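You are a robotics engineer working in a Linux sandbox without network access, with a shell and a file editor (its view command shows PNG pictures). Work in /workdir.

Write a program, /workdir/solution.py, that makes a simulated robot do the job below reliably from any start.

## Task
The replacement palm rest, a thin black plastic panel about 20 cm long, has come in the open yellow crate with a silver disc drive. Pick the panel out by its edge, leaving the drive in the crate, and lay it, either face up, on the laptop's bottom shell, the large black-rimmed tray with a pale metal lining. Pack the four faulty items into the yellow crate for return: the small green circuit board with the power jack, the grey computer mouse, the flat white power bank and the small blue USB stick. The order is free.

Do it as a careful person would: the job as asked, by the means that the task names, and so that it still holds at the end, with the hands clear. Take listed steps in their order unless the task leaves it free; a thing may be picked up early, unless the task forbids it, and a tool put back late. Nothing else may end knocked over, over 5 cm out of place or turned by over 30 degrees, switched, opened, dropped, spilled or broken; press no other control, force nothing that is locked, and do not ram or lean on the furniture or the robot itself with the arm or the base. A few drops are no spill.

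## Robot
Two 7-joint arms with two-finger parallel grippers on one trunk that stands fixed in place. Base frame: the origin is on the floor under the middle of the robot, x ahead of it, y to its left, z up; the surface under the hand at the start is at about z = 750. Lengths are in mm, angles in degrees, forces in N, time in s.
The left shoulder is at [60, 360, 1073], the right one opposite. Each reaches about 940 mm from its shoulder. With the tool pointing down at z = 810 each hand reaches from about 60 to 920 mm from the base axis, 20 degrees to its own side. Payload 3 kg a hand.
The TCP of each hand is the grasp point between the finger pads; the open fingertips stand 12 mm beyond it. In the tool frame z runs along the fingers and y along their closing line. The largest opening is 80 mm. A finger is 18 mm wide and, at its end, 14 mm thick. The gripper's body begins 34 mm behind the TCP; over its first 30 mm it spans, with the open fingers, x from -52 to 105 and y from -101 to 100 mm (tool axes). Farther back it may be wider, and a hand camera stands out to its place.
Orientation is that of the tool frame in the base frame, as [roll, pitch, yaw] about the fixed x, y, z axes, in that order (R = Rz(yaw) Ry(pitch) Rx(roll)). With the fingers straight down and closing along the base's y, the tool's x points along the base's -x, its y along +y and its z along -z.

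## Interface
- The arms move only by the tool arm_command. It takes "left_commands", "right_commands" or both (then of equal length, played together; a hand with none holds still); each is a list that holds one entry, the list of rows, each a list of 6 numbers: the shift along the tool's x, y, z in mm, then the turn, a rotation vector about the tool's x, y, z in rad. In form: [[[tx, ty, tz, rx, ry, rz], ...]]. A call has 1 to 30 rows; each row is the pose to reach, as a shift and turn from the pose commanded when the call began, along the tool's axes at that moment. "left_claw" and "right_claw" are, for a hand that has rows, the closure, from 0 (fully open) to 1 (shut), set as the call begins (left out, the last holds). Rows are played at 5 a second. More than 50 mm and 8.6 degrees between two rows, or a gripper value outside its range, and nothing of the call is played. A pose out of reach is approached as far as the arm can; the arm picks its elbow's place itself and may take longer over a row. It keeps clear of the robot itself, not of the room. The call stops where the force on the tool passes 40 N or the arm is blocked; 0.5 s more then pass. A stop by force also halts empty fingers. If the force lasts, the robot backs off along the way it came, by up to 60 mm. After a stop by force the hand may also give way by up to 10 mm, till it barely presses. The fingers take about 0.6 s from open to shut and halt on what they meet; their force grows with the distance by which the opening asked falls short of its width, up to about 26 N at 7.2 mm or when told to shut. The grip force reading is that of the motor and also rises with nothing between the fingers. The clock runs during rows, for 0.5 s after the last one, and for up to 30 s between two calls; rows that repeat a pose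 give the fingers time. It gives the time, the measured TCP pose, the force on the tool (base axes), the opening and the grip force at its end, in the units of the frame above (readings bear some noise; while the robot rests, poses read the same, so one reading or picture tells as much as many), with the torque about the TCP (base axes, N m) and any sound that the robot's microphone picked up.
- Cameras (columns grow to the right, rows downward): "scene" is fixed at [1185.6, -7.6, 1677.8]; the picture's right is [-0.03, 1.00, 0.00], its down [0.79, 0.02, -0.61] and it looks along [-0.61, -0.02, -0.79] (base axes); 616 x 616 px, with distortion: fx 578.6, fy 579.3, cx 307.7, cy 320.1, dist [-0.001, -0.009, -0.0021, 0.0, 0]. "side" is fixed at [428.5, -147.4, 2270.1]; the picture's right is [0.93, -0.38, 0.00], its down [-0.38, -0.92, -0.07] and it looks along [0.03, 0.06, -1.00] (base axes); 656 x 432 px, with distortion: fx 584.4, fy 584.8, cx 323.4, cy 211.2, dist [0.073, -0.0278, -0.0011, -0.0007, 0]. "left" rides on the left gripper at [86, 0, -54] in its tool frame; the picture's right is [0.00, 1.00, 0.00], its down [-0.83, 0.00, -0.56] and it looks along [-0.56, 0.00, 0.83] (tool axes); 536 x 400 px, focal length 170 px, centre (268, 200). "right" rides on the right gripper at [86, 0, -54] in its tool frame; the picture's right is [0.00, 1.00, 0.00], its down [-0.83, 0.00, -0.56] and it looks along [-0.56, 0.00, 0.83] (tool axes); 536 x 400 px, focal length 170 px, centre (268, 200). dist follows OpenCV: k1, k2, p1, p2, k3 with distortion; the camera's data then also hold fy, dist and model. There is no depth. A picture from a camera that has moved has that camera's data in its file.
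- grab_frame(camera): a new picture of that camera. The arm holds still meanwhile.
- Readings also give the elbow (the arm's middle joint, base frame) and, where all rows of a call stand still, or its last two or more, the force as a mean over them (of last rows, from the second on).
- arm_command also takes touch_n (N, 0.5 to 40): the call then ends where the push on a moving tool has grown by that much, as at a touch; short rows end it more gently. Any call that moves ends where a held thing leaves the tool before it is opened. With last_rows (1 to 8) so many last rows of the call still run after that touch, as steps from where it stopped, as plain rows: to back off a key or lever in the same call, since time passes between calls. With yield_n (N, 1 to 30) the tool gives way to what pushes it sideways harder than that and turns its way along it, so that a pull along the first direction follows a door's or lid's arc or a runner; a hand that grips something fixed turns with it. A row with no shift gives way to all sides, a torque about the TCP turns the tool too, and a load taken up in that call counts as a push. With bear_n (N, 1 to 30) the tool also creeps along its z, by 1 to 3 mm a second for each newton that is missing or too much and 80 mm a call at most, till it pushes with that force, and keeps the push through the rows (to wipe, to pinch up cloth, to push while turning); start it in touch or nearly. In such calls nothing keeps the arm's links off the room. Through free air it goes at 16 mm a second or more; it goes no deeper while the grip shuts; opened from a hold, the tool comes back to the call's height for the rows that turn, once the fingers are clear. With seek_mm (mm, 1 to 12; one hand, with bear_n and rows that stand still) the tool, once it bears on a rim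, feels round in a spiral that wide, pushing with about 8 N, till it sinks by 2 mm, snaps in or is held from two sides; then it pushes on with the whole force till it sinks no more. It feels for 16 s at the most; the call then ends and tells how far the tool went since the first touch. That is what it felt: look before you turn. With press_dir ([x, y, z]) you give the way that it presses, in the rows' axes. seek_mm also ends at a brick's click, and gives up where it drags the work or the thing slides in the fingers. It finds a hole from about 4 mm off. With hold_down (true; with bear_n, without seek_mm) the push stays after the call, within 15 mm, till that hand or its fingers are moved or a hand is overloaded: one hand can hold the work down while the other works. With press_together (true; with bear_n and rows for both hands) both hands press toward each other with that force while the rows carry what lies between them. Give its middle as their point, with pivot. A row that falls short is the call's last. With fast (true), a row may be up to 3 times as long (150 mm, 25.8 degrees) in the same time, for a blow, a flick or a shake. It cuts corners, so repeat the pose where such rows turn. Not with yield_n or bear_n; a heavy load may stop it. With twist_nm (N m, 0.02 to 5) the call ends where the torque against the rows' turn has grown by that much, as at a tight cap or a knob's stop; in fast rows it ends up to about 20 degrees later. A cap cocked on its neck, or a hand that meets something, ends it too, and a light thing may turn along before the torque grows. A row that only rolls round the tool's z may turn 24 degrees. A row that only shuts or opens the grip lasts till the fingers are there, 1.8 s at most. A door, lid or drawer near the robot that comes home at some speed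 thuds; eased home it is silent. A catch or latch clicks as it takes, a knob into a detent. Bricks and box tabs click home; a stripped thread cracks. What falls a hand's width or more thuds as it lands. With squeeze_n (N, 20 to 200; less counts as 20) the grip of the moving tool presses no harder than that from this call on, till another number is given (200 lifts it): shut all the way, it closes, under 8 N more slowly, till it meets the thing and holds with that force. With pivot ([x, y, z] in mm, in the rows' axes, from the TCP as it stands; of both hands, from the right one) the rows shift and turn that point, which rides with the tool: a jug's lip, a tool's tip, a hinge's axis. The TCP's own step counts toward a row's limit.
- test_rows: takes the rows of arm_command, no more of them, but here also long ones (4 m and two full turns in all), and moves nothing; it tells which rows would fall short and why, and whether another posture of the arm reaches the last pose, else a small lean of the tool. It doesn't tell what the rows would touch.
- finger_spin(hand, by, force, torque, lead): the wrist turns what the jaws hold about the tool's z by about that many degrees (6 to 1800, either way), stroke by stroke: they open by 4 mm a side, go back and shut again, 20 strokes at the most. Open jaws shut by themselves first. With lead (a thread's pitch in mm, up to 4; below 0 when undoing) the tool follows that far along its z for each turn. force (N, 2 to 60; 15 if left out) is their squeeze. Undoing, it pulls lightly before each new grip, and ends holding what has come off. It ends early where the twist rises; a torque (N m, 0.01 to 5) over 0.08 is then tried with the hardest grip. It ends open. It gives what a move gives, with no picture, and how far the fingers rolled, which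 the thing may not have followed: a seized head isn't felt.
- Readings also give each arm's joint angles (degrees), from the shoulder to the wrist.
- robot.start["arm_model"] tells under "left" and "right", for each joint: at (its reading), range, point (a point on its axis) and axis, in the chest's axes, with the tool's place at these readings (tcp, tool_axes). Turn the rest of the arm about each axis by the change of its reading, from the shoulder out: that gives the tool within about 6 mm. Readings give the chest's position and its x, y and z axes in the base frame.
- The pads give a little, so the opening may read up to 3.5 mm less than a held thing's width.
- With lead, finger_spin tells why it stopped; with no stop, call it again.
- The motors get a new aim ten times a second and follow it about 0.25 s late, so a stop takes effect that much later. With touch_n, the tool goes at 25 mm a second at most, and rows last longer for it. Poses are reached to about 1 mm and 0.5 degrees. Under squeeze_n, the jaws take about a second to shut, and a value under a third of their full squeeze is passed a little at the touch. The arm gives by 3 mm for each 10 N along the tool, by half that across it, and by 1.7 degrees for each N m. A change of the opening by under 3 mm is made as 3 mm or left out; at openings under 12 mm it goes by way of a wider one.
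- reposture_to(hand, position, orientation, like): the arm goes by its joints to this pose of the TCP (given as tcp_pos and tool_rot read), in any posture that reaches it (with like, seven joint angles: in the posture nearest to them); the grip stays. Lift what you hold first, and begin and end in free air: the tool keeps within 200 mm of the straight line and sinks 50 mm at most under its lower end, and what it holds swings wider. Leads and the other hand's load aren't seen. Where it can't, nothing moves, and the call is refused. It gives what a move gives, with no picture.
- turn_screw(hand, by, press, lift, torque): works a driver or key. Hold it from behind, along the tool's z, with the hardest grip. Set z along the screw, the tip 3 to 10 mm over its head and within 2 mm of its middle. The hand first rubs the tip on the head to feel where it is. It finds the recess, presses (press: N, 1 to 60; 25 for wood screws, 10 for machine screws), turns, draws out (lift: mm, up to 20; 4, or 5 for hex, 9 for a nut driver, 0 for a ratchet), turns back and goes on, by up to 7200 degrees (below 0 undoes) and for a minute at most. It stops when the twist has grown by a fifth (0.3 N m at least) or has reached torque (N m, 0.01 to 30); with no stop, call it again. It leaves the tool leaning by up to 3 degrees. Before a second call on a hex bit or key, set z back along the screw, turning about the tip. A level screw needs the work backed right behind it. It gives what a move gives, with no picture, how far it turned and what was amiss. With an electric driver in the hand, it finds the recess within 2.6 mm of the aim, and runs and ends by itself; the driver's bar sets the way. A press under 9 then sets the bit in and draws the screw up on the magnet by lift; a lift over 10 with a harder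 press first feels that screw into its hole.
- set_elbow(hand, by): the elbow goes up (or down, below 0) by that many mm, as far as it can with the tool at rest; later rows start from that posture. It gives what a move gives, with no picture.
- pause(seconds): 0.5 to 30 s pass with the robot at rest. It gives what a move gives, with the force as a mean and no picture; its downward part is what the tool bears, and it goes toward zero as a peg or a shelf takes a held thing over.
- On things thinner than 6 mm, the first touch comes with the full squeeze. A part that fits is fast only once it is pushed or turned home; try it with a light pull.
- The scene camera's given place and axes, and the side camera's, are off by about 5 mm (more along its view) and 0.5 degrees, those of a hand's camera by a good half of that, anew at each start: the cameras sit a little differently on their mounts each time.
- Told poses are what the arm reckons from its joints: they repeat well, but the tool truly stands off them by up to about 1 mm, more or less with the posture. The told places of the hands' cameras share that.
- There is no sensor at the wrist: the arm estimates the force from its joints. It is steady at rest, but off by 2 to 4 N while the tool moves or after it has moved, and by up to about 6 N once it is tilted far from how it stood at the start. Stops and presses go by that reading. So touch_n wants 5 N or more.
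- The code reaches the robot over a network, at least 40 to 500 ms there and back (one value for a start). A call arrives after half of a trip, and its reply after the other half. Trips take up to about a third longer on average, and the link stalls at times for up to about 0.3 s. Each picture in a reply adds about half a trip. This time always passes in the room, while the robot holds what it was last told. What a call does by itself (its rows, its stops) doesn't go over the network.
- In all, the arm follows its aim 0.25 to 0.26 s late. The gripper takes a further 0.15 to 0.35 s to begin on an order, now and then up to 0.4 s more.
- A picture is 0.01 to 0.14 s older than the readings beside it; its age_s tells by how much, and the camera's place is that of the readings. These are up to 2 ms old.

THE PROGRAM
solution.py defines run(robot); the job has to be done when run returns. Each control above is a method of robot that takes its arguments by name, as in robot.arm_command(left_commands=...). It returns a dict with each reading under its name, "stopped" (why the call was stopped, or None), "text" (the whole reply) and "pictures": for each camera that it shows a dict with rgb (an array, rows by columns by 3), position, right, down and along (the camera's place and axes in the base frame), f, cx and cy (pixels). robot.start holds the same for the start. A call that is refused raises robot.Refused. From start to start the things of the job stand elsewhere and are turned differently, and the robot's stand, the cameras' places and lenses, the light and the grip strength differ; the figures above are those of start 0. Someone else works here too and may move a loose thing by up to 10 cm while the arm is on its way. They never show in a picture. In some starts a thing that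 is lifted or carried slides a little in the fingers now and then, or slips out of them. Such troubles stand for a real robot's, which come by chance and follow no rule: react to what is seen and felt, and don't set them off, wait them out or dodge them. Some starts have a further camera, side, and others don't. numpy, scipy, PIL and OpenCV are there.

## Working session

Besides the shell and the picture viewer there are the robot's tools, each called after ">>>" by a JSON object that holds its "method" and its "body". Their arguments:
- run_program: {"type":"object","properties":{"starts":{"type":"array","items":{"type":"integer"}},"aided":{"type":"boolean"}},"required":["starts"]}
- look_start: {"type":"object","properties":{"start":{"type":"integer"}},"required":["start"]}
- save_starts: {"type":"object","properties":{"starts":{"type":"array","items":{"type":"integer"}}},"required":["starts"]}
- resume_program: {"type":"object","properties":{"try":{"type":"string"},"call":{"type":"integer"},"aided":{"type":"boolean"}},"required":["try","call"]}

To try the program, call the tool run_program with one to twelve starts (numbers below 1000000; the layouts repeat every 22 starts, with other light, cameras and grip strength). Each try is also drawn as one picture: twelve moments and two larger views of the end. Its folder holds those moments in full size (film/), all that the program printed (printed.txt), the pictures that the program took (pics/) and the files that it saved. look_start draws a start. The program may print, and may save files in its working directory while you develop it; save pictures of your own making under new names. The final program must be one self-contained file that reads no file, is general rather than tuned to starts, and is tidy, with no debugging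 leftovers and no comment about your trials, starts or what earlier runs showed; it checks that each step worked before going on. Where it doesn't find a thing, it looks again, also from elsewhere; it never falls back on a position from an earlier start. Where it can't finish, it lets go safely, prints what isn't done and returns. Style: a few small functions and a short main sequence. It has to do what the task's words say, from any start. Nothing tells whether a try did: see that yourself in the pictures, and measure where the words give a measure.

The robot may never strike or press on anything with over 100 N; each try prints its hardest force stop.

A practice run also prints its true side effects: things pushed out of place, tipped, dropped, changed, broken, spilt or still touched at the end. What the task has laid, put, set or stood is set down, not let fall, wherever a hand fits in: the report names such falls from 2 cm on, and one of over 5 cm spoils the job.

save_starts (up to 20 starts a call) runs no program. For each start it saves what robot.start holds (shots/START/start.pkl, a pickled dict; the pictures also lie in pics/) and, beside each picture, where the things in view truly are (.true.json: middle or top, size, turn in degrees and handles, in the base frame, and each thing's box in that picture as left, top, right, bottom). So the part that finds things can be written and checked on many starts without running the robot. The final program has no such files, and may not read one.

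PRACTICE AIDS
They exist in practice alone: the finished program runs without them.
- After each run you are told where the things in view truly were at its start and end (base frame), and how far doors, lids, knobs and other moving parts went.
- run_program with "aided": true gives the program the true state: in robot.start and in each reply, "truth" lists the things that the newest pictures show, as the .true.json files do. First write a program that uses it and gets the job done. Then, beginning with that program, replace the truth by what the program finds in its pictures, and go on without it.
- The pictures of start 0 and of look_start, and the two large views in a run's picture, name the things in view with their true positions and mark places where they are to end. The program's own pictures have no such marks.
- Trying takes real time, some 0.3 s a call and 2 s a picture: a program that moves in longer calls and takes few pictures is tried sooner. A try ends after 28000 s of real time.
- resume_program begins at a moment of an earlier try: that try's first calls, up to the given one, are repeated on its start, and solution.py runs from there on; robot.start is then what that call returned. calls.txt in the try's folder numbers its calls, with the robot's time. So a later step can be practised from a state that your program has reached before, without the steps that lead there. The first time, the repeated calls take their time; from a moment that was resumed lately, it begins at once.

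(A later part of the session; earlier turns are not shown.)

>>> {"method": "run_program", "body": {"starts": [268,269,270,271,272,273,274,275,276,277,278,279]}}

```text
start 268: the program ran to its end; ended at 494 s after 207 calls; force stops 0; side effects: none; picture: runs/076_start268/film.png
truly, at the start (base frame, mm): palm rest middle [360.0, -50.0, 881.0], turned 180.0 degrees; laptop bottom shell middle [731.0, -17.0, 775.0], turned 90.0 degrees; power bank middle [305.0, 483.0, 757.0], turned 167.0 degrees; parts bin middle [440.0, -77.0, 812.0], turned -163.0 degrees; power jack board middle [407.0, 142.0, 757.0], turned 132.0 degrees; computer mouse middle [375.0, -288.0, 769.0], turned -5.0 degrees; usb stick middle [352.0, 243.0, 754.0], turned -1.0 degrees; disc drive middle [356.0, -58.0, 890.0], turned -173.0 degrees; tweezers leg middle [552.0, 253.0, 754.0], turned to -0.0 degrees (shut 0.0, open 6.0); tweezers middle [558.0, 256.0, 754.0], turned 90.0 degrees; disc drive tray middle [352.0, -69.0, 889.0], slid to 0.0 (shut 0.0, open 95.0); steel parts dish middle [630.0, 300.0, 759.0], turned 86.0 degrees; laptop display middle [746.0, -31.0, 758.0], turned 90.0 degrees; soldering iron cord middle [732.0, -277.0, 777.0]; small plastic cup middle [600.0, 480.0, 772.0], turned 90.0 degrees
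truly, at the end (base frame, mm): palm rest middle [733.0, -6.0, 788.0], turned 180.0 degrees; laptop bottom shell middle [731.0, -17.0, 775.0], turned 90.0 degrees; power bank middle [442.0, -75.0, 782.0], turned 106.0 degrees; parts bin middle [442.0, -75.0, 812.0], turned -164.0 degrees; power jack board middle [459.0, -14.0, 774.0], turned -168.0 degrees; computer mouse middle [434.0, -78.0, 808.0], turned 110.0 degrees; usb stick middle [402.0, -17.0, 771.0], turned 16.0 degrees
truly, parts that move: tweezers leg turns from 0 (shut) to 6 (open) degrees: -0 at the start, -0 to -0 on the way, -0 at the end; disc drive tray slides from 0 (shut) to 95 (open) mm: 0 at the start, 0 to 0 on the way, 0 at the end; bit case lid turns from 0 (shut) to 180 (open) degrees: 180 at the start, 180 to 180 on the way, 180 at the end; bench socket switch turns from -14 (shut) to 14 (open) degrees: -14 at the start, -14 to -14 on the way, -14 at the end; fan rotor turns from 0 (shut) to 360 (open) degrees: 0 at the start, 0 to 0 on the way, 0 at the end; multimeter dial turns from 0 (shut) to 120 (open) degrees: 0 at the start, 0 to 0 on the way, 0 at the end
Setback: the right arm was stopped: stopped in row 3 (right hand): the held thing left the tool; the commanded pose is now the measured one
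Setback: the left arm was stopped: stopped in row 12 (left hand): the held thing left the tool; the commanded pose is now the measured one
Setback: the left arm was stopped: stopped in row 6 (left hand): the held thing left the tool; the commanded pose is now the measured one

start 269: the program ran to its end; ended at 352 s after 163 calls; force stops 0; side effects: none; picture: runs/076_start269/film.png
truly, at the start (base frame, mm): palm rest middle [360.0, -50.0, 881.0], turned -180.0 degrees; laptop bottom shell middle [731.0, -17.0, 775.0], turned 90.0 degrees; power bank middle [375.0, 356.0, 758.0], turned 112.0 degrees; parts bin middle [406.0, -104.0, 812.0], turned 35.0 degrees; power jack board middle [295.0, 130.0, 757.0], turned 120.0 degrees; computer mouse middle [489.0, -402.0, 769.0], turned 143.0 degrees; usb stick middle [380.0, 269.0, 754.0], turned 168.0 degrees; tweezers middle [558.0, 256.0, 754.0], turned 90.0 degrees; tweezers leg middle [552.0, 253.0, 754.0], turned to -0.0 degrees (shut 0.0, open 6.0); steel parts dish middle [630.0, 300.0, 759.0], turned 86.0 degrees; disc drive tray middle [352.0, -69.0, 889.0], slid to 0.0 (shut 0.0, open 95.0); disc drive middle [356.0, -58.0, 890.0], turned -173.0 degrees; laptop speaker middle [783.0, 224.0, 756.0], turned 105.0 degrees; modem card middle [778.0, 265.0, 754.0], turned 78.0 degrees; small plastic cup middle [600.0, 480.0, 772.0], turned 90.0 degrees; bit case lid middle [814.0, 247.0, 753.0], turned to 180.0 degrees (shut 0.0, open 180.0)
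truly, at the end (base frame, mm): palm rest middle [736.0, -27.0, 786.0], turned -86.0 degrees; laptop bottom shell middle [731.0, -17.0, 775.0], turned 90.0 degrees; power bank middle [406.0, -106.0, 786.0], turned -54.0 degrees; parts bin middle [406.0, -106.0, 812.0], turned 36.0 degrees; power jack board middle [405.0, -161.0, 779.0], turned 25.0 degrees; computer mouse middle [412.0, -102.0, 813.0], turned 128.0 degrees; usb stick middle [419.0, -178.0, 771.0], turned -144.0 degrees
truly, parts that move: tweezers leg turns from 0 (shut) to 6 (open) degrees: -0 at the start, -0 to -0 on the way, -0 at the end; disc drive tray slides from 0 (shut) to 95 (open) mm: 0 at the start, 0 to 0 on the way, 0 at the end; bit case lid turns from 0 (shut) to 180 (open) degrees: 180 at the start, 180 to 180 on the way, 180 at the end; bench socket switch turns from -14 (shut) to 14 (open) degrees: -14 at the start, -14 to -14 on the way, -14 at the end; fan rotor turns from 0 (shut) to 360 (open) degrees: 0 at the start, 0 to 0 on the way, 0 at the end; multimeter dial turns from 0 (shut) to 120 (open) degrees: 0 at the start, 0 to 0 on the way, 0 at the end
Setback: the right arm was stopped: stopped in row 7 (right hand): the held thing left the tool; the commanded pose is now the measured one

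start 270: the program ran to its end; ended at 324 s after 144 calls; force stops 0; side effects: none; picture: runs/076_start270/film.png
truly, at the start (base frame, mm): palm rest middle [410.0, 0.0, 881.0], turned 180.0 degrees; laptop bottom shell middle [781.0, 33.0, 775.0], turned 90.0 degrees; power bank middle [541.0, 528.0, 758.0], turned -171.0 degrees; parts bin middle [454.0, 16.0, 812.0], turned -99.0 degrees; power jack board middle [387.0, 185.0, 757.0], turned 10.0 degrees; computer mouse middle [405.0, -365.0, 769.0], turned 15.0 degrees; usb stick middle [529.0, 174.0, 754.0], turned 112.0 degrees; disc drive tray middle [402.0, -19.0, 889.0], slid to 0.0 (shut 0.0, open 95.0); disc drive middle [406.0, -8.0, 890.0], turned -173.0 degrees; tweezers leg middle [602.0, 303.0, 754.0], turned to -0.0 degrees (shut 0.0, open 6.0); tweezers middle [608.0, 306.0, 754.0], turned 90.0 degrees
truly, at the end (base frame, mm): palm rest middle [781.0, 50.0, 788.0], turned 180.0 degrees; laptop bottom shell middle [781.0, 33.0, 775.0], turned 90.0 degrees; power bank middle [454.0, 12.0, 783.0], turned 171.0 degrees; parts bin middle [453.0, 12.0, 812.0], turned -99.0 degrees; power jack board middle [411.0, 53.0, 781.0], turned -104.0 degrees; computer mouse middle [455.0, 14.0, 810.0], turned -10.0 degrees; usb stick middle [396.0, 57.0, 771.0], turned 79.0 degrees
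truly, parts that move: disc drive tray slides from 0 (shut) to 95 (open) mm: 0 at the start, 0 to 0 on the way, 0 at the end; tweezers leg turns from 0 (shut) to 6 (open) degrees: -0 at the start, -0 to -0 on the way, -0 at the end; bit case lid turns from 0 (shut) to 180 (open) degrees: 180 at the start, 180 to 180 on the way, 180 at the end; bench socket switch turns from -14 (shut) to 14 (open) degrees: -14 at the start, -14 to -14 on the way, -14 at the end; disc drive eject button slides from 0 (shut) to 2 (open) mm: -0 at the start, -0 to -0 on the way, -0 at the end; fan rotor turns from 0 (shut) to 360 (open) degrees: 0 at the start, 0 to 0 on the way, 0 at the end; hinge leaf turns from 0 (shut) to 175 (open) degrees: -0 at the start, -0 to -0 on the way, -0 at the end; multimeter dial turns from 0 (shut) to 120 (open) degrees: 0 at the start, 0 to 0 on the way, 0 at the end

start 271: the program ran to its end; ended at 369 s after 163 calls; force stops 0; side effects: none; picture: runs/076_start271/film.png
truly, at the start (base frame, mm): palm rest middle [310.0, -50.0, 881.0], turned -180.0 degrees; laptop bottom shell middle [681.0, -17.0, 775.0], turned 90.0 degrees; power bank middle [296.0, 521.0, 757.0], turned -162.0 degrees; parts bin middle [298.0, -131.0, 812.0], turned -2.0 degrees; power jack board middle [411.0, 189.0, 757.0], turned -165.0 degrees; computer mouse middle [337.0, -522.0, 769.0], turned -149.0 degrees; usb stick middle [366.0, 271.0, 754.0], turned 40.0 degrees; soldering iron cord middle [682.0, -277.0, 777.0]; disc drive middle [306.0, -58.0, 890.0], turned -173.0 degrees; disc drive tray middle [302.0, -69.0, 889.0], slid to 0.0 (shut 0.0, open 95.0); laptop display middle [696.0, -31.0, 758.0], turned 90.0 degrees;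 display hinge rail middle [741.0, -215.0, 754.0], turned 177.0 degrees; white aerial wire middle [808.0, -90.0, 762.0]; copper braid coil middle [793.0, -233.0, 752.0], turned 90.0 degrees; grey aerial wire middle [841.0, -96.0, 769.0]; steel parts dish middle [580.0, 300.0, 759.0], turned 86.0 degrees
truly, at the end (base frame, mm): palm rest middle [680.0, -2.0, 785.0], turned 92.0 degrees; laptop bottom shell middle [681.0, -17.0, 775.0], turned 90.0 degrees; power bank middle [297.0, -154.0, 790.0], turned 87.0 degrees; parts bin middle [298.0, -132.0, 812.0], turned -3.0 degrees; power jack board middle [269.0, -157.0, 774.0], turned -147.0 degrees; computer mouse middle [297.0, -134.0, 816.0], turned -86.0 degrees; usb stick middle [275.0, -198.0, 771.0], turned 2.0 degrees
truly, parts that move: disc drive tray slides from 0 (shut) to 95 (open) mm: 0 at the start, 0 to 0 on the way, 0 at the end; tweezers leg turns from 0 (shut) to 6 (open) degrees: -0 at the start, -0 to -0 on the way, -0 at the end; bit case lid turns from 0 (shut) to 180 (open) degrees: 180 at the start, 180 to 180 on the way, 180 at the end; bench socket switch turns from -14 (shut) to 14 (open) degrees: -14 at the start, -14 to -14 on the way, -14 at the end; fan rotor turns from 0 (shut) to 360 (open) degrees: 0 at the start, 0 to 0 on the way, 0 at the end; hinge leaf turns from 0 (shut) to 175 (open) degrees: -0 at the start, -0 to -0 on the way, -0 at the end; multimeter dial turns from 0 (shut) to 120 (open) degrees: 0 at the start, 0 to 0 on the way, 0 at the end; board holder jaw slides from 0 (shut) to 60 (open) mm: -0 at the start, -0 to -0 on the way, -0 at the end
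Setback: the USB stick has moved

start 272: the program ran to its end; ended at 714 s after 352 calls; force stops 0; side effects: none; picture: runs/076_start272/film.png
truly, at the start (base frame, mm): palm rest middle [360.0, -50.0, 881.0], turned -180.0 degrees; laptop bottom shell middle [731.0, -17.0, 775.0], turned 90.0 degrees; power bank middle [468.0, 434.0, 758.0], turned -91.0 degrees; parts bin middle [400.0, -120.0, 812.0], turned 43.0 degrees; power jack board middle [387.0, 208.0, 757.0], turned 31.0 degrees; computer mouse middle [457.0, -330.0, 769.0], turned -86.0 degrees; usb stick middle [320.0, 95.0, 754.0], turned -139.0 degrees; disc drive middle [356.0, -58.0, 890.0], turned -173.0 degrees; disc drive tray middle [352.0, -69.0, 889.0], slid to 0.0 (shut 0.0, open 95.0); soldering iron cord middle [732.0, -277.0, 777.0]; tweezers middle [558.0, 256.0, 754.0], turned 90.0 degrees; tweezers leg middle [552.0, 253.0, 754.0], turned to -0.0 degrees (shut 0.0, open 6.0); steel parts dish middle [630.0, 300.0, 759.0], turned 86.0 degrees; laptop display middle [746.0, -31.0, 758.0], turned 90.0 degrees; display hinge rail middle [791.0, -215.0, 754.0], turned 177.0 degrees; soldering iron plug middle [615.0, -470.0, 807.0], turned 90.0 degrees
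truly, at the end (base frame, mm): palm rest middle [735.0, -26.0, 786.0], turned -85.0 degrees; laptop bottom shell middle [731.0, -17.0, 775.0], turned 90.0 degrees; power bank middle [403.0, -118.0, 782.0], turned 133.0 degrees; parts bin middle [404.0, -119.0, 812.0], turned 43.0 degrees; power jack board middle [411.0, -179.0, 779.0], turned 28.0 degrees; computer mouse middle [404.0, -116.0, 809.0], turned -41.0 degrees; usb stick middle [426.0, -193.0, 771.0], turned -142.0 degrees
truly, parts that move: disc drive tray slides from 0 (shut) to 95 (open) mm: 0 at the start, 0 to 0 on the way, 0 at the end; tweezers leg turns from 0 (shut) to 6 (open) degrees: -0 at the start, -0 to -0 on the way, -0 at the end; bit case lid turns from 0 (shut) to 180 (open) degrees: 180 at the start, 180 to 180 on the way, 180 at the end; bench socket switch turns from -14 (shut) to 14 (open) degrees: -14 at the start, -14 to -14 on the way, -14 at the end; fan rotor turns from 0 (shut) to 360 (open) degrees: 0 at the start, 0 to 0 on the way, 0 at the end; multimeter dial turns from 0 (shut) to 120 (open) degrees: 0 at the start, 0 to 0 on the way, 0 at the end; board holder jaw slides from 0 (shut) to 60 (open) mm: -0 at the start, -0 to -0 on the way, -0 at the end; disc drive eject button slides from 0 (shut) to 2 (open) mm: -0 at the start, -0 to -0 on the way, -0 at the end
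Setback: the mouse is not seen in the crate
Setback: the mouse is not seen in the crate
Setback: the mouse is not seen in the crate
Setback: the mouse has moved
Setback: the mouse is not seen in the crate

start 273: the program ran to its end; ended at 384 s after 161 calls; force stops 0; side effects: none; picture: runs/076_start273/film.png
truly, at the start (base frame, mm): palm rest middle [460.0, -50.0, 881.0], turned -180.0 degrees; laptop bottom shell middle [831.0, -17.0, 775.0], turned 90.0 degrees; power bank middle [441.0, 454.0, 757.0], turned -85.0 degrees; parts bin middle [445.0, -106.0, 812.0], turned -177.0 degrees; power jack board middle [398.0, 216.0, 757.0], turned -152.0 degrees; computer mouse middle [436.0, -336.0, 769.0], turned 24.0 degrees; usb stick middle [486.0, 163.0, 754.0], turned 20.0 degrees; disc drive tray middle [452.0, -69.0, 889.0], slid to 0.0 (shut 0.0, open 95.0); disc drive middle [456.0, -58.0, 890.0], turned -173.0 degrees; tweezers leg middle [652.0, 253.0, 754.0], turned to -0.0 degrees (shut 0.0, open 6.0); tweezers middle [658.0, 256.0, 754.0], turned 90.0 degrees; steel parts dish middle [730.0, 300.0, 759.0], turned 86.0 degrees; small plastic cup middle [700.0, 480.0, 772.0], turned 90.0 degrees
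truly, at the end (base frame, mm): palm rest middle [824.0, 0.0, 788.0], turned -98.0 degrees; laptop bottom shell middle [831.0, -17.0, 775.0], turned 90.0 degrees; power bank middle [448.0, -106.0, 789.0], turned -87.0 degrees; parts bin middle [448.0, -105.0, 812.0], turned -177.0 degrees; power jack board middle [411.0, -57.0, 774.0], turned -177.0 degrees; computer mouse middle [447.0, -107.0, 816.0], turned -88.0 degrees; usb stick middle [422.0, -42.0, 758.0], turned 3.0 degrees
truly, parts that move: disc drive tray slides from 0 (shut) to 95 (open) mm: 0 at the start, 0 to 0 on the way, 0 at the end; tweezers leg turns from 0 (shut) to 6 (open) degrees: -0 at the start, -0 to -0 on the way, -0 at the end; bit case lid turns from 0 (shut) to 180 (open) degrees: 180 at the start, 180 to 180 on the way, 180 at the end; disc drive eject button slides from 0 (shut) to 2 (open) mm: -0 at the start, -0 to -0 on the way, -0 at the end; fan rotor turns from 0 (shut) to 360 (open) degrees: 0 at the start, 0 to 0 on the way, 0 at the end; multimeter dial turns from 0 (shut) to 120 (open) degrees: 0 at the start, 0 to 0 on the way, 0 at the end; bench socket switch turns from -14 (shut) to 14 (open) degrees: -14 at the start, -14 to -14 on the way, -14 at the end
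Setback: the right arm was stopped: stopped in row 7 (right hand): the held thing left the tool; the commanded pose is now the measured one

start 274: the program ran to its end; ended at 341 s after 153 calls; force stops 0; side effects: none; picture: runs/076_start274/film.png
truly, at the start (base frame, mm): palm rest middle [468.0, -41.0, 839.0], turned -164.0 degrees; laptop bottom shell middle [831.0, -17.0, 775.0], turned 90.0 degrees; power bank middle [478.0, 343.0, 758.0], turned 97.0 degrees; parts bin middle [548.0, 52.0, 812.0], turned -178.0 degrees; power jack board middle [403.0, 183.0, 757.0], turned 170.0 degrees; computer mouse middle [469.0, -404.0, 769.0], turned -47.0 degrees; usb stick middle [503.0, 220.0, 754.0], turned 63.0 degrees; disc drive tray middle [397.0, -92.0, 755.0], slid to 0.0 (shut 0.0, open 95.0); disc drive middle [398.0, -80.0, 756.0], turned -162.0 degrees; tweezers leg middle [652.0, 253.0, 754.0], turned to -0.0 degrees (shut 0.0, open 6.0); tweezers middle [658.0, 256.0, 754.0], turned 90.0 degrees; steel parts dish middle [730.0, 300.0, 759.0], turned 86.0 degrees
truly, at the end (base frame, mm): palm rest middle [824.0, -33.0, 786.0], turned -87.0 degrees; laptop bottom shell middle [831.0, -17.0, 775.0], turned 90.0 degrees; power bank middle [556.0, 50.0, 772.0], turned 94.0 degrees; parts bin middle [556.0, 53.0, 812.0], turned -176.0 degrees; power jack board middle [591.0, 108.0, 761.0], turned -177.0 degrees; computer mouse middle [564.0, 48.0, 798.0], turned -89.0 degrees; usb stick middle [528.0, 119.0, 758.0], turned 3.0 degrees
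truly, parts that move: disc drive tray slides from 0 (shut) to 95 (open) mm: 0 at the start, 0 to 0 on the way, 0 at the end; tweezers leg turns from 0 (shut) to 6 (open) degrees: -0 at the start, -0 to -0 on the way, -0 at the end; bit case lid turns from 0 (shut) to 180 (open) degrees: 180 at the start, 180 to 180 on the way, 180 at the end; fan rotor turns from 0 (shut) to 360 (open) degrees: 0 at the start, 0 to 0 on the way, 0 at the end; multimeter dial turns from 0 (shut) to 120 (open) degrees: 0 at the start, 0 to 0 on the way, 0 at the end; bench socket switch turns from -14 (shut) to 14 (open) degrees: -14 at the start, -14 to -14 on the way, -14 at the end
The drive is not seen lying in the crate; it is left where it is.

start 275: the program ran to its end; ended at 432 s after 167 calls; force stops 0; side effects: none; picture: runs/076_start275/film.png
truly, at the start (base frame, mm): palm rest middle [311.0, -37.0, 841.0], turned -179.0 degrees; laptop bottom shell middle [681.0, 33.0, 775.0], turned 90.0 degrees; power bank middle [395.0, 302.0, 758.0], turned -87.0 degrees; parts bin middle [326.0, -76.0, 812.0], turned -89.0 degrees; power jack board middle [256.0, 160.0, 757.0], turned 19.0 degrees; computer mouse middle [285.0, -367.0, 769.0], turned -69.0 degrees; usb stick middle [340.0, 164.0, 754.0], turned -71.0 degrees; steel parts dish middle [580.0, 350.0, 759.0], turned 86.0 degrees; tweezers middle [508.0, 306.0, 754.0], turned 90.0 degrees; tweezers leg middle [502.0, 303.0, 754.0], turned to -0.0 degrees (shut 0.0, open 6.0); modem card middle [728.0, 315.0, 754.0], turned 78.0 degrees; laptop speaker middle [733.0, 274.0, 756.0], turned 105.0 degrees; bit case lid middle [764.0, 297.0, 753.0], turned to 180.0 degrees (shut 0.0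, open 180.0); latch block middle [774.0, 330.0, 757.0], turned 110.0 degrees; soldering iron cord middle [682.0, -227.0, 777.0]; small plastic cup middle [550.0, 530.0, 772.0], turned 90.0 degrees
truly, at the end (base frame, mm): palm rest middle [685.0, 52.0, 788.0], turned -1.0 degrees; laptop bottom shell middle [681.0, 33.0, 775.0], turned 90.0 degrees; power bank middle [324.0, -79.0, 784.0], turned 180.0 degrees; parts bin middle [326.0, -79.0, 812.0], turned -90.0 degrees; power jack board middle [272.0, -118.0, 777.0], turned 90.0 degrees; computer mouse middle [317.0, -81.0, 811.0], turned 1.0 degrees; usb stick middle [263.0, -54.0, 771.0], turned -90.0 degrees
truly, parts that move: tweezers leg turns from 0 (shut) to 6 (open) degrees: -0 at the start, -0 to -0 on the way, -0 at the end; bit case lid turns from 0 (shut) to 180 (open) degrees: 180 at the start, 180 to 180 on the way, 180 at the end; fan rotor turns from 0 (shut) to 360 (open) degrees: 0 at the start, 0 to 0 on the way, 0 at the end; disc drive tray slides from 0 (shut) to 95 (open) mm: 0 at the start, 0 to 0 on the way, 0 at the end; bench socket switch turns from -14 (shut) to 14 (open) degrees: -14 at the start, -14 to -14 on the way, -14 at the end; hinge leaf turns from 0 (shut) to 175 (open) degrees: -0 at the start, -0 to -0 on the way, -0 at the end
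Setback: the USB stick has moved

start 276: the program ran to its end; ended at 366 s after 148 calls; force stops 0; side effects: none; picture: runs/076_start276/film.png
truly, at the start (base frame, mm): palm rest middle [414.0, -26.0, 847.0], turned -175.0 degrees; laptop bottom shell middle [781.0, 33.0, 775.0], turned 90.0 degrees; power bank middle [428.0, 360.0, 758.0], turned -136.0 degrees; parts bin middle [425.0, -75.0, 812.0], turned 95.0 degrees; power jack board middle [550.0, 156.0, 757.0], turned 173.0 degrees; computer mouse middle [489.0, -406.0, 769.0], turned -154.0 degrees; usb stick middle [501.0, 229.0, 754.0], turned 142.0 degrees; tweezers middle [608.0, 306.0, 754.0], turned 90.0 degrees; tweezers leg middle [602.0, 303.0, 754.0], turned to -0.0 degrees (shut 0.0, open 6.0); steel parts dish middle [680.0, 350.0, 759.0], turned 86.0 degrees; disc drive middle [414.0, -53.0, 816.0], turned -175.0 degrees; disc drive tray middle [410.0, -57.0, 806.0], slid to 0.0 (shut 0.0, open 95.0); laptop speaker middle [833.0, 274.0, 756.0], turned 105.0 degrees; modem card middle [828.0, 315.0, 754.0], turned 78.0 degrees
truly, at the end (base frame, mm): palm rest middle [782.0, 43.0, 784.0], turned 177.0 degrees; laptop bottom shell middle [782.0, 33.0, 775.0], turned 90.0 degrees; power bank middle [425.0, -74.0, 783.0], turned -175.0 degrees; parts bin middle [425.0, -74.0, 812.0], turned 95.0 degrees; power jack board middle [489.0, -36.0, 770.0], turned 87.0 degrees; computer mouse middle [423.0, -75.0, 810.0], turned 9.0 degrees; usb stick middle [511.0, -34.0, 758.0], turned 69.0 degrees
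truly, parts that move: tweezers leg turns from 0 (shut) to 6 (open) degrees: -0 at the start, -0 to -0 on the way, -0 at the end; disc drive tray slides from 0 (shut) to 95 (open) mm: 0 at the start, 0 to 0 on the way, 0 at the end; bit case lid turns from 0 (shut) to 180 (open) degrees: 180 at the start, 180 to 180 on the way, 180 at the end; bench socket switch turns from -14 (shut) to 14 (open) degrees: -14 at the start, -14 to -14 on the way, -14 at the end; fan rotor turns from 0 (shut) to 360 (open) degrees: 0 at the start, 0 to 0 on the way, 0 at the end; hinge leaf turns from 0 (shut) to 175 (open) degrees: -0 at the start, -0 to -0 on the way, -0 at the end; multimeter dial turns from 0 (shut) to 120 (open) degrees: 0 at the start, 0 to 0 on the way, 0 at the end; board holder jaw slides from 0 (shut) to 60 (open) mm: -0 at the start, -0 to -0 on the way, -0 at the end

start 277: the program ran to its end; ended at 349 s after 147 calls; force stops 0; side effects: none; picture: runs/076_start277/film.png
truly, at the start (base frame, mm): palm rest middle [360.0, -50.0, 881.0], turned 180.0 degrees; laptop bottom shell middle [731.0, -17.0, 775.0], turned 90.0 degrees; power bank middle [442.0, 369.0, 758.0], turned 77.0 degrees; parts bin middle [380.0, -6.0, 812.0], turned 118.0 degrees; power jack board middle [305.0, 261.0, 757.0], turned -90.0 degrees; computer mouse middle [413.0, -518.0, 769.0], turned -95.0 degrees; usb stick middle [484.0, 212.0, 754.0], turned 171.0 degrees; disc drive middle [356.0, -58.0, 890.0], turned -173.0 degrees; disc drive tray middle [352.0, -69.0, 889.0], slid to 0.0 (shut 0.0, open 95.0); tweezers leg middle [552.0, 253.0, 754.0], turned to -0.0 degrees (shut 0.0, open 6.0); tweezers middle [558.0, 256.0, 754.0], turned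 90.0 degrees; steel parts dish middle [630.0, 300.0, 759.0], turned 86.0 degrees; soldering iron cord middle [732.0, -277.0, 777.0]; small plastic cup middle [600.0, 480.0, 772.0], turned 90.0 degrees; modem card middle [778.0, 265.0, 754.0], turned 78.0 degrees; laptop speaker middle [783.0, 224.0, 756.0], turned 105.0 degrees
truly, at the end (base frame, mm): palm rest middle [731.0, -1.0, 788.0], turned 180.0 degrees; laptop bottom shell middle [731.0, -18.0, 775.0], turned 90.0 degrees; power bank middle [382.0, -7.0, 784.0], turned 28.0 degrees; parts bin middle [383.0, -6.0, 812.0], turned 118.0 degrees; power jack board middle [439.0, -11.0, 774.0], turned 26.0 degrees; computer mouse middle [381.0, -11.0, 812.0], turned 30.0 degrees; usb stick middle [413.0, 51.0, 771.0], turned 118.0 degrees
truly, parts that move: disc drive tray slides from 0 (shut) to 95 (open) mm: 0 at the start, 0 to 0 on the way, 0 at the end; tweezers leg turns from 0 (shut) to 6 (open) degrees: -0 at the start, -0 to -0 on the way, -0 at the end; bit case lid turns from 0 (shut) to 180 (open) degrees: 180 at the start, 180 to 180 on the way, 180 at the end; bench socket switch turns from -14 (shut) to 14 (open) degrees: -14 at the start, -14 to -14 on the way, -14 at the end; fan rotor turns from 0 (shut) to 360 (open) degrees: 0 at the start, 0 to 0 on the way, 0 at the end; hinge leaf turns from 0 (shut) to 175 (open) degrees: -0 at the start, -0 to -0 on the way, -0 at the end; multimeter dial turns from 0 (shut) to 120 (open) degrees: 0 at the start, 0 to 0 on the way, 0 at the end; board holder jaw slides from 0 (shut) to 60 (open) mm: -0 at the start, -0 to -0 on the way, -0 at the end

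start 278: the program ran to its end; ended at 400 s after 166 calls; force stops 0; side effects: none; picture: runs/076_start278/film.png
truly, at the start (base frame, mm): palm rest middle [410.0, 0.0, 881.0], turned -180.0 degrees; laptop bottom shell middle [781.0, 33.0, 775.0], turned 90.0 degrees; power bank middle [448.0, 549.0, 757.0], turned 44.0 degrees; parts bin middle [446.0, -38.0, 812.0], turned 124.0 degrees; power jack board middle [536.0, 293.0, 757.0], turned -14.0 degrees; computer mouse middle [380.0, -364.0, 769.0], turned -21.0 degrees; usb stick middle [461.0, 204.0, 754.0], turned 92.0 degrees; disc drive tray middle [402.0, -19.0, 889.0], slid to 0.0 (shut 0.0, open 95.0); disc drive middle [406.0, -8.0, 890.0], turned -173.0 degrees; tweezers leg middle [602.0, 303.0, 754.0], turned to -0.0 degrees (shut 0.0, open 6.0); tweezers middle [608.0, 306.0, 754.0], turned 90.0 degrees; steel parts dish middle [680.0, 350.0, 759.0], turned 86.0 degrees; small plastic cup middle [650.0, 530.0, 772.0], turned 90.0 degrees; modem card middle [828.0, 315.0, 754.0], turned 78.0 degrees; laptop speaker middle [833.0, 274.0, 756.0], turned 105.0 degrees; foam swab middle [668.0, 584.0, 753.0], turned 1.0 degrees
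truly, at the end (base frame, mm): palm rest middle [790.0, 33.0, 782.0], turned 84.0 degrees; laptop bottom shell middle [781.0, 33.0, 775.0], turned 90.0 degrees; power bank middle [443.0, -38.0, 782.0], turned 34.0 degrees; parts bin middle [445.0, -37.0, 812.0], turned 124.0 degrees; power jack board middle [467.0, 23.0, 774.0], turned -54.0 degrees; computer mouse middle [444.0, -38.0, 809.0], turned 34.0 degrees; usb stick middle [537.0, -1.0, 758.0], turned 125.0 degrees
truly, parts that move: disc drive tray slides from 0 (shut) to 95 (open) mm: 0 at the start, 0 to 0 on the way, 0 at the end; tweezers leg turns from 0 (shut) to 6 (open) degrees: -0 at the start, -0 to -0 on the way, -0 at the end; bit case lid turns from 0 (shut) to 180 (open) degrees: 180 at the start, 180 to 180 on the way, 180 at the end; bench socket switch turns from -14 (shut) to 14 (open) degrees: -14 at the start, -14 to -14 on the way, -14 at the end; disc drive eject button slides from 0 (shut) to 2 (open) mm: -0 at the start, -0 to -0 on the way, -0 at the end; fan rotor turns from 0 (shut) to 360 (open) degrees: 0 at the start, 0 to 0 on the way, 0 at the end; multimeter dial turns from 0 (shut) to 120 (open) degrees: 0 at the start, 0 to 0 on the way, 0 at the end
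Setback: the power bank has moved

start 279: the program ran to its end; ended at 371 s after 174 calls; force stops 0; side effects: disc drive on the floor; disc drive was pushed out of place; picture: runs/076_start279/film.png
truly, at the start (base frame, mm): palm rest middle [332.0, -98.0, 832.0], turned 179.0 degrees; laptop bottom shell middle [731.0, -67.0, 775.0], turned 90.0 degrees; power bank middle [334.0, 444.0, 757.0], turned -39.0 degrees; parts bin middle [435.0, -191.0, 812.0], turned 179.0 degrees; power jack board middle [356.0, 270.0, 757.0], turned 132.0 degrees; computer mouse middle [442.0, -394.0, 769.0], turned -55.0 degrees; usb stick middle [478.0, 86.0, 754.0], turned -5.0 degrees; tweezers leg middle [552.0, 203.0, 754.0], turned to -0.0 degrees (shut 0.0, open 6.0); tweezers middle [558.0, 206.0, 754.0], turned 90.0 degrees; steel parts dish middle [630.0, 250.0, 759.0], turned 86.0 degrees; small plastic cup middle [600.0, 430.0, 772.0], turned 90.0 degrees; modem card middle [778.0, 215.0, 754.0], turned 78.0 degrees; laptop speaker middle [783.0, 174.0, 756.0], turned 105.0 degrees; soldering iron cord middle [732.0, -327.0, 777.0]
truly, at the end (base frame, mm): palm rest middle [730.0, -79.0, 786.0], turned -88.0 degrees; laptop bottom shell middle [731.0, -67.0, 775.0], turned 90.0 degrees; power bank middle [435.0, -193.0, 773.0], turned -91.0 degrees; parts bin middle [435.0, -190.0, 812.0], turned 179.0 degrees; power jack board middle [397.0, -131.0, 767.0], turned 1.0 degrees; computer mouse middle [420.0, -186.0, 798.0], turned 77.0 degrees; usb stick middle [417.0, -125.0, 758.0], turned -2.0 degrees
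truly, parts that move: tweezers leg turns from 0 (shut) to 6 (open) degrees: -0 at the start, -0 to -0 on the way, -0 at the end; multimeter dial turns from 0 (shut) to 120 (open) degrees: 0 at the start, 0 to 0 on the way, 0 at the end; bit case lid turns from 0 (shut) to 180 (open) degrees: 180 at the start, 180 to 180 on the way, 180 at the end; disc drive tray slides from 0 (shut) to 95 (open) mm: 0 at the start, 0 to 0 on the way, 0 at the end; bench socket switch turns from -14 (shut) to 14 (open) degrees: -14 at the start, -14 to -14 on the way, -14 at the end; fan rotor turns from 0 (shut) to 360 (open) degrees: 0 at the start, 0 to 0 on the way, 0 at the end
The drive is not seen lying in the crate; it is left where it is.
Setback: the left arm was stopped: stopped in row 7 (left hand): the held thing left the tool; the commanded pose is now the measured one
```

View /workdir/runs/076_start279/film.png

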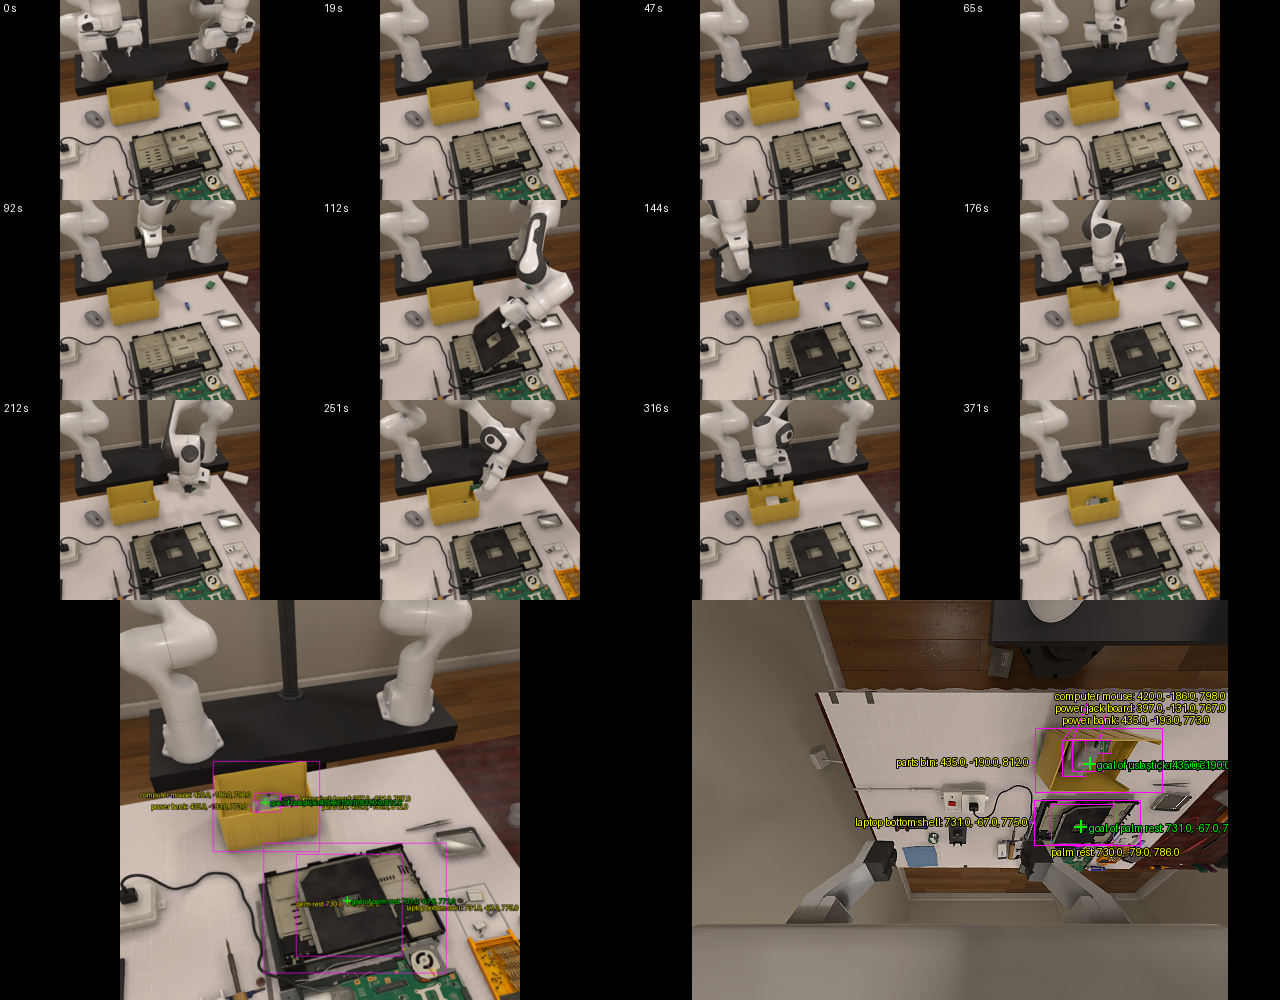

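```bash
cd /workdir; ls runs/076_start279 runs/076_start279/film; ls runs/076_start279/pics | grep png | head -60; head -60 runs/076_start279/calls.txt | cut -c1-200; ls -d runs/*start{15,37,59,81,103,125,147,169,213,235,257} 2>/dev/null
```

```text
runs/076_start279:
calls.txt
film
film.png
pics
printed.txt
solution.py

runs/076_start279/film:
00_0s.png
01_19s.png
02_47s.png
03_65s.png
04_92s.png
05_112s.png
06_144s.png
07_176s.png
08_212s.png
09_251s.png
10_316s.png
11_371s.png
000_left.png
000_right.png
000_scene.png
000_side.png
006_left.png
008_left.png
012_left.png
017_right.png
020_right.png
023_right.png
026_right.png
029_right.png
032_right.png
038_left.png
041_left.png
044_left.png
047_left.png
052_right.png
078_left.png
083_right.png
086_right.png
089_right.png
091_right.png
093_right.png
098_left.png
102_left.png
108_left.png
116_left.png
118_left.png
122_left.png
133_left.png
136_left.png
138_left.png
144_right.png
151_right.png
160_right.png
165_left.png
170_left.png
176_left.png
186_left.png
190_right.png
194_right.png
199_right.png
207_right.png
1 1.0 s arm_command
2 4.0 s arm_command
3 4.9 s arm_command
4 6.5 s arm_command
5 6.6 s grab_frame
6 9.2 s arm_command
7 9.3 s grab_frame
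8 10.4 s arm_command
9 12.4 s arm_command
10 12.5 s grab_frame
11 14.4 s arm_command
12 18.7 s arm_command
13 21.9 s arm_command
14 22.0 s grab_frame
15 24.3 s arm_command
16 24.5 s grab_frame
17 26.3 s arm_command
18 28.4 s arm_command
19 28.5 s grab_frame
20 35.3 s arm_command
21 35.5 s grab_frame
22 36.4 s arm_command
23 38.9 s arm_command
24 39.0 s grab_frame
25 41.3 s arm_command
26 41.5 s grab_frame
27 43.2 s arm_command
28 46.6 s arm_command
29 52.6 s arm_command
30 52.7 s grab_frame
31 54.4 s arm_command
32 57.0 s arm_command
33 57.2 s grab_frame
34 59.5 s arm_command
35 59.6 s grab_frame
36 64.8 s arm_command
37 65.0 s grab_frame
38 67.1 s arm_command
39 71.7 s arm_command
40 75.3 s arm_command
41 75.4 s grab_frame
42 83.2 s arm_command
43 86.6 s arm_command
44 91.5 s arm_command
45 93.9 s arm_command
46 95.5 s arm_command
47 98.8 s arm_command
48 101.0 s arm_command
49 105.2 s arm_command
50 106.3 s arm_command
51 109.9 s arm_command
52 111.5 s arm_command
53 114.3 s arm_command
54 115.4 s arm_command
55 118.0 s arm_command
56 121.4 s arm_command
57 124.7 s arm_command
58 126.3 s arm_command
59 127.9 s arm_command
60 128.1 s grab_frame
runs/003_start15
runs/008_start15
runs/016_start59
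runs/028_start81
runs/031_start125
runs/034_start169
runs/035_start169
runs/038_start169
runs/039_start169
runs/040_start213
runs/046_start235
runs/069_start257
```

```bash
cd /workdir; cat > /tmp/mont.py <<'E'
import sys,cv2,numpy as np
out=sys.argv[1]; fs=sys.argv[2:]
ims=[]
for f in fs:
    im=cv2.imread(f); im=cv2.resize(im,(536,400)) if im.shape[:2]!=(400,536) else im
    cv2.putText(im,f.split('/')[-1],(5,18),0,0.6,(0,255,255),2); ims.append(im)
while len(ims)%3: ims.append(ims[0]*0)
cv2.imwrite(out,np.vstack([np.hstack(ims[i:i+3]) for i in range(0,len(ims),3)]))
E
R=runs/076_start279/pics; python3 /tmp/mont.py v/m279.png $R/000_right.png $R/017_right.png $R/023_right.png $R/026_right.png $R/032_right.png $R/041_left.png $R/047_left.png $R/052_right.png $R/083_right.png; cat runs/076_start279/printed.txt
```

```text
The drive is not seen lying in the crate; it is left where it is.
Setback: the left arm was stopped: stopped in row 7 (left hand): the held thing left the tool; the commanded pose is now the measured one
```

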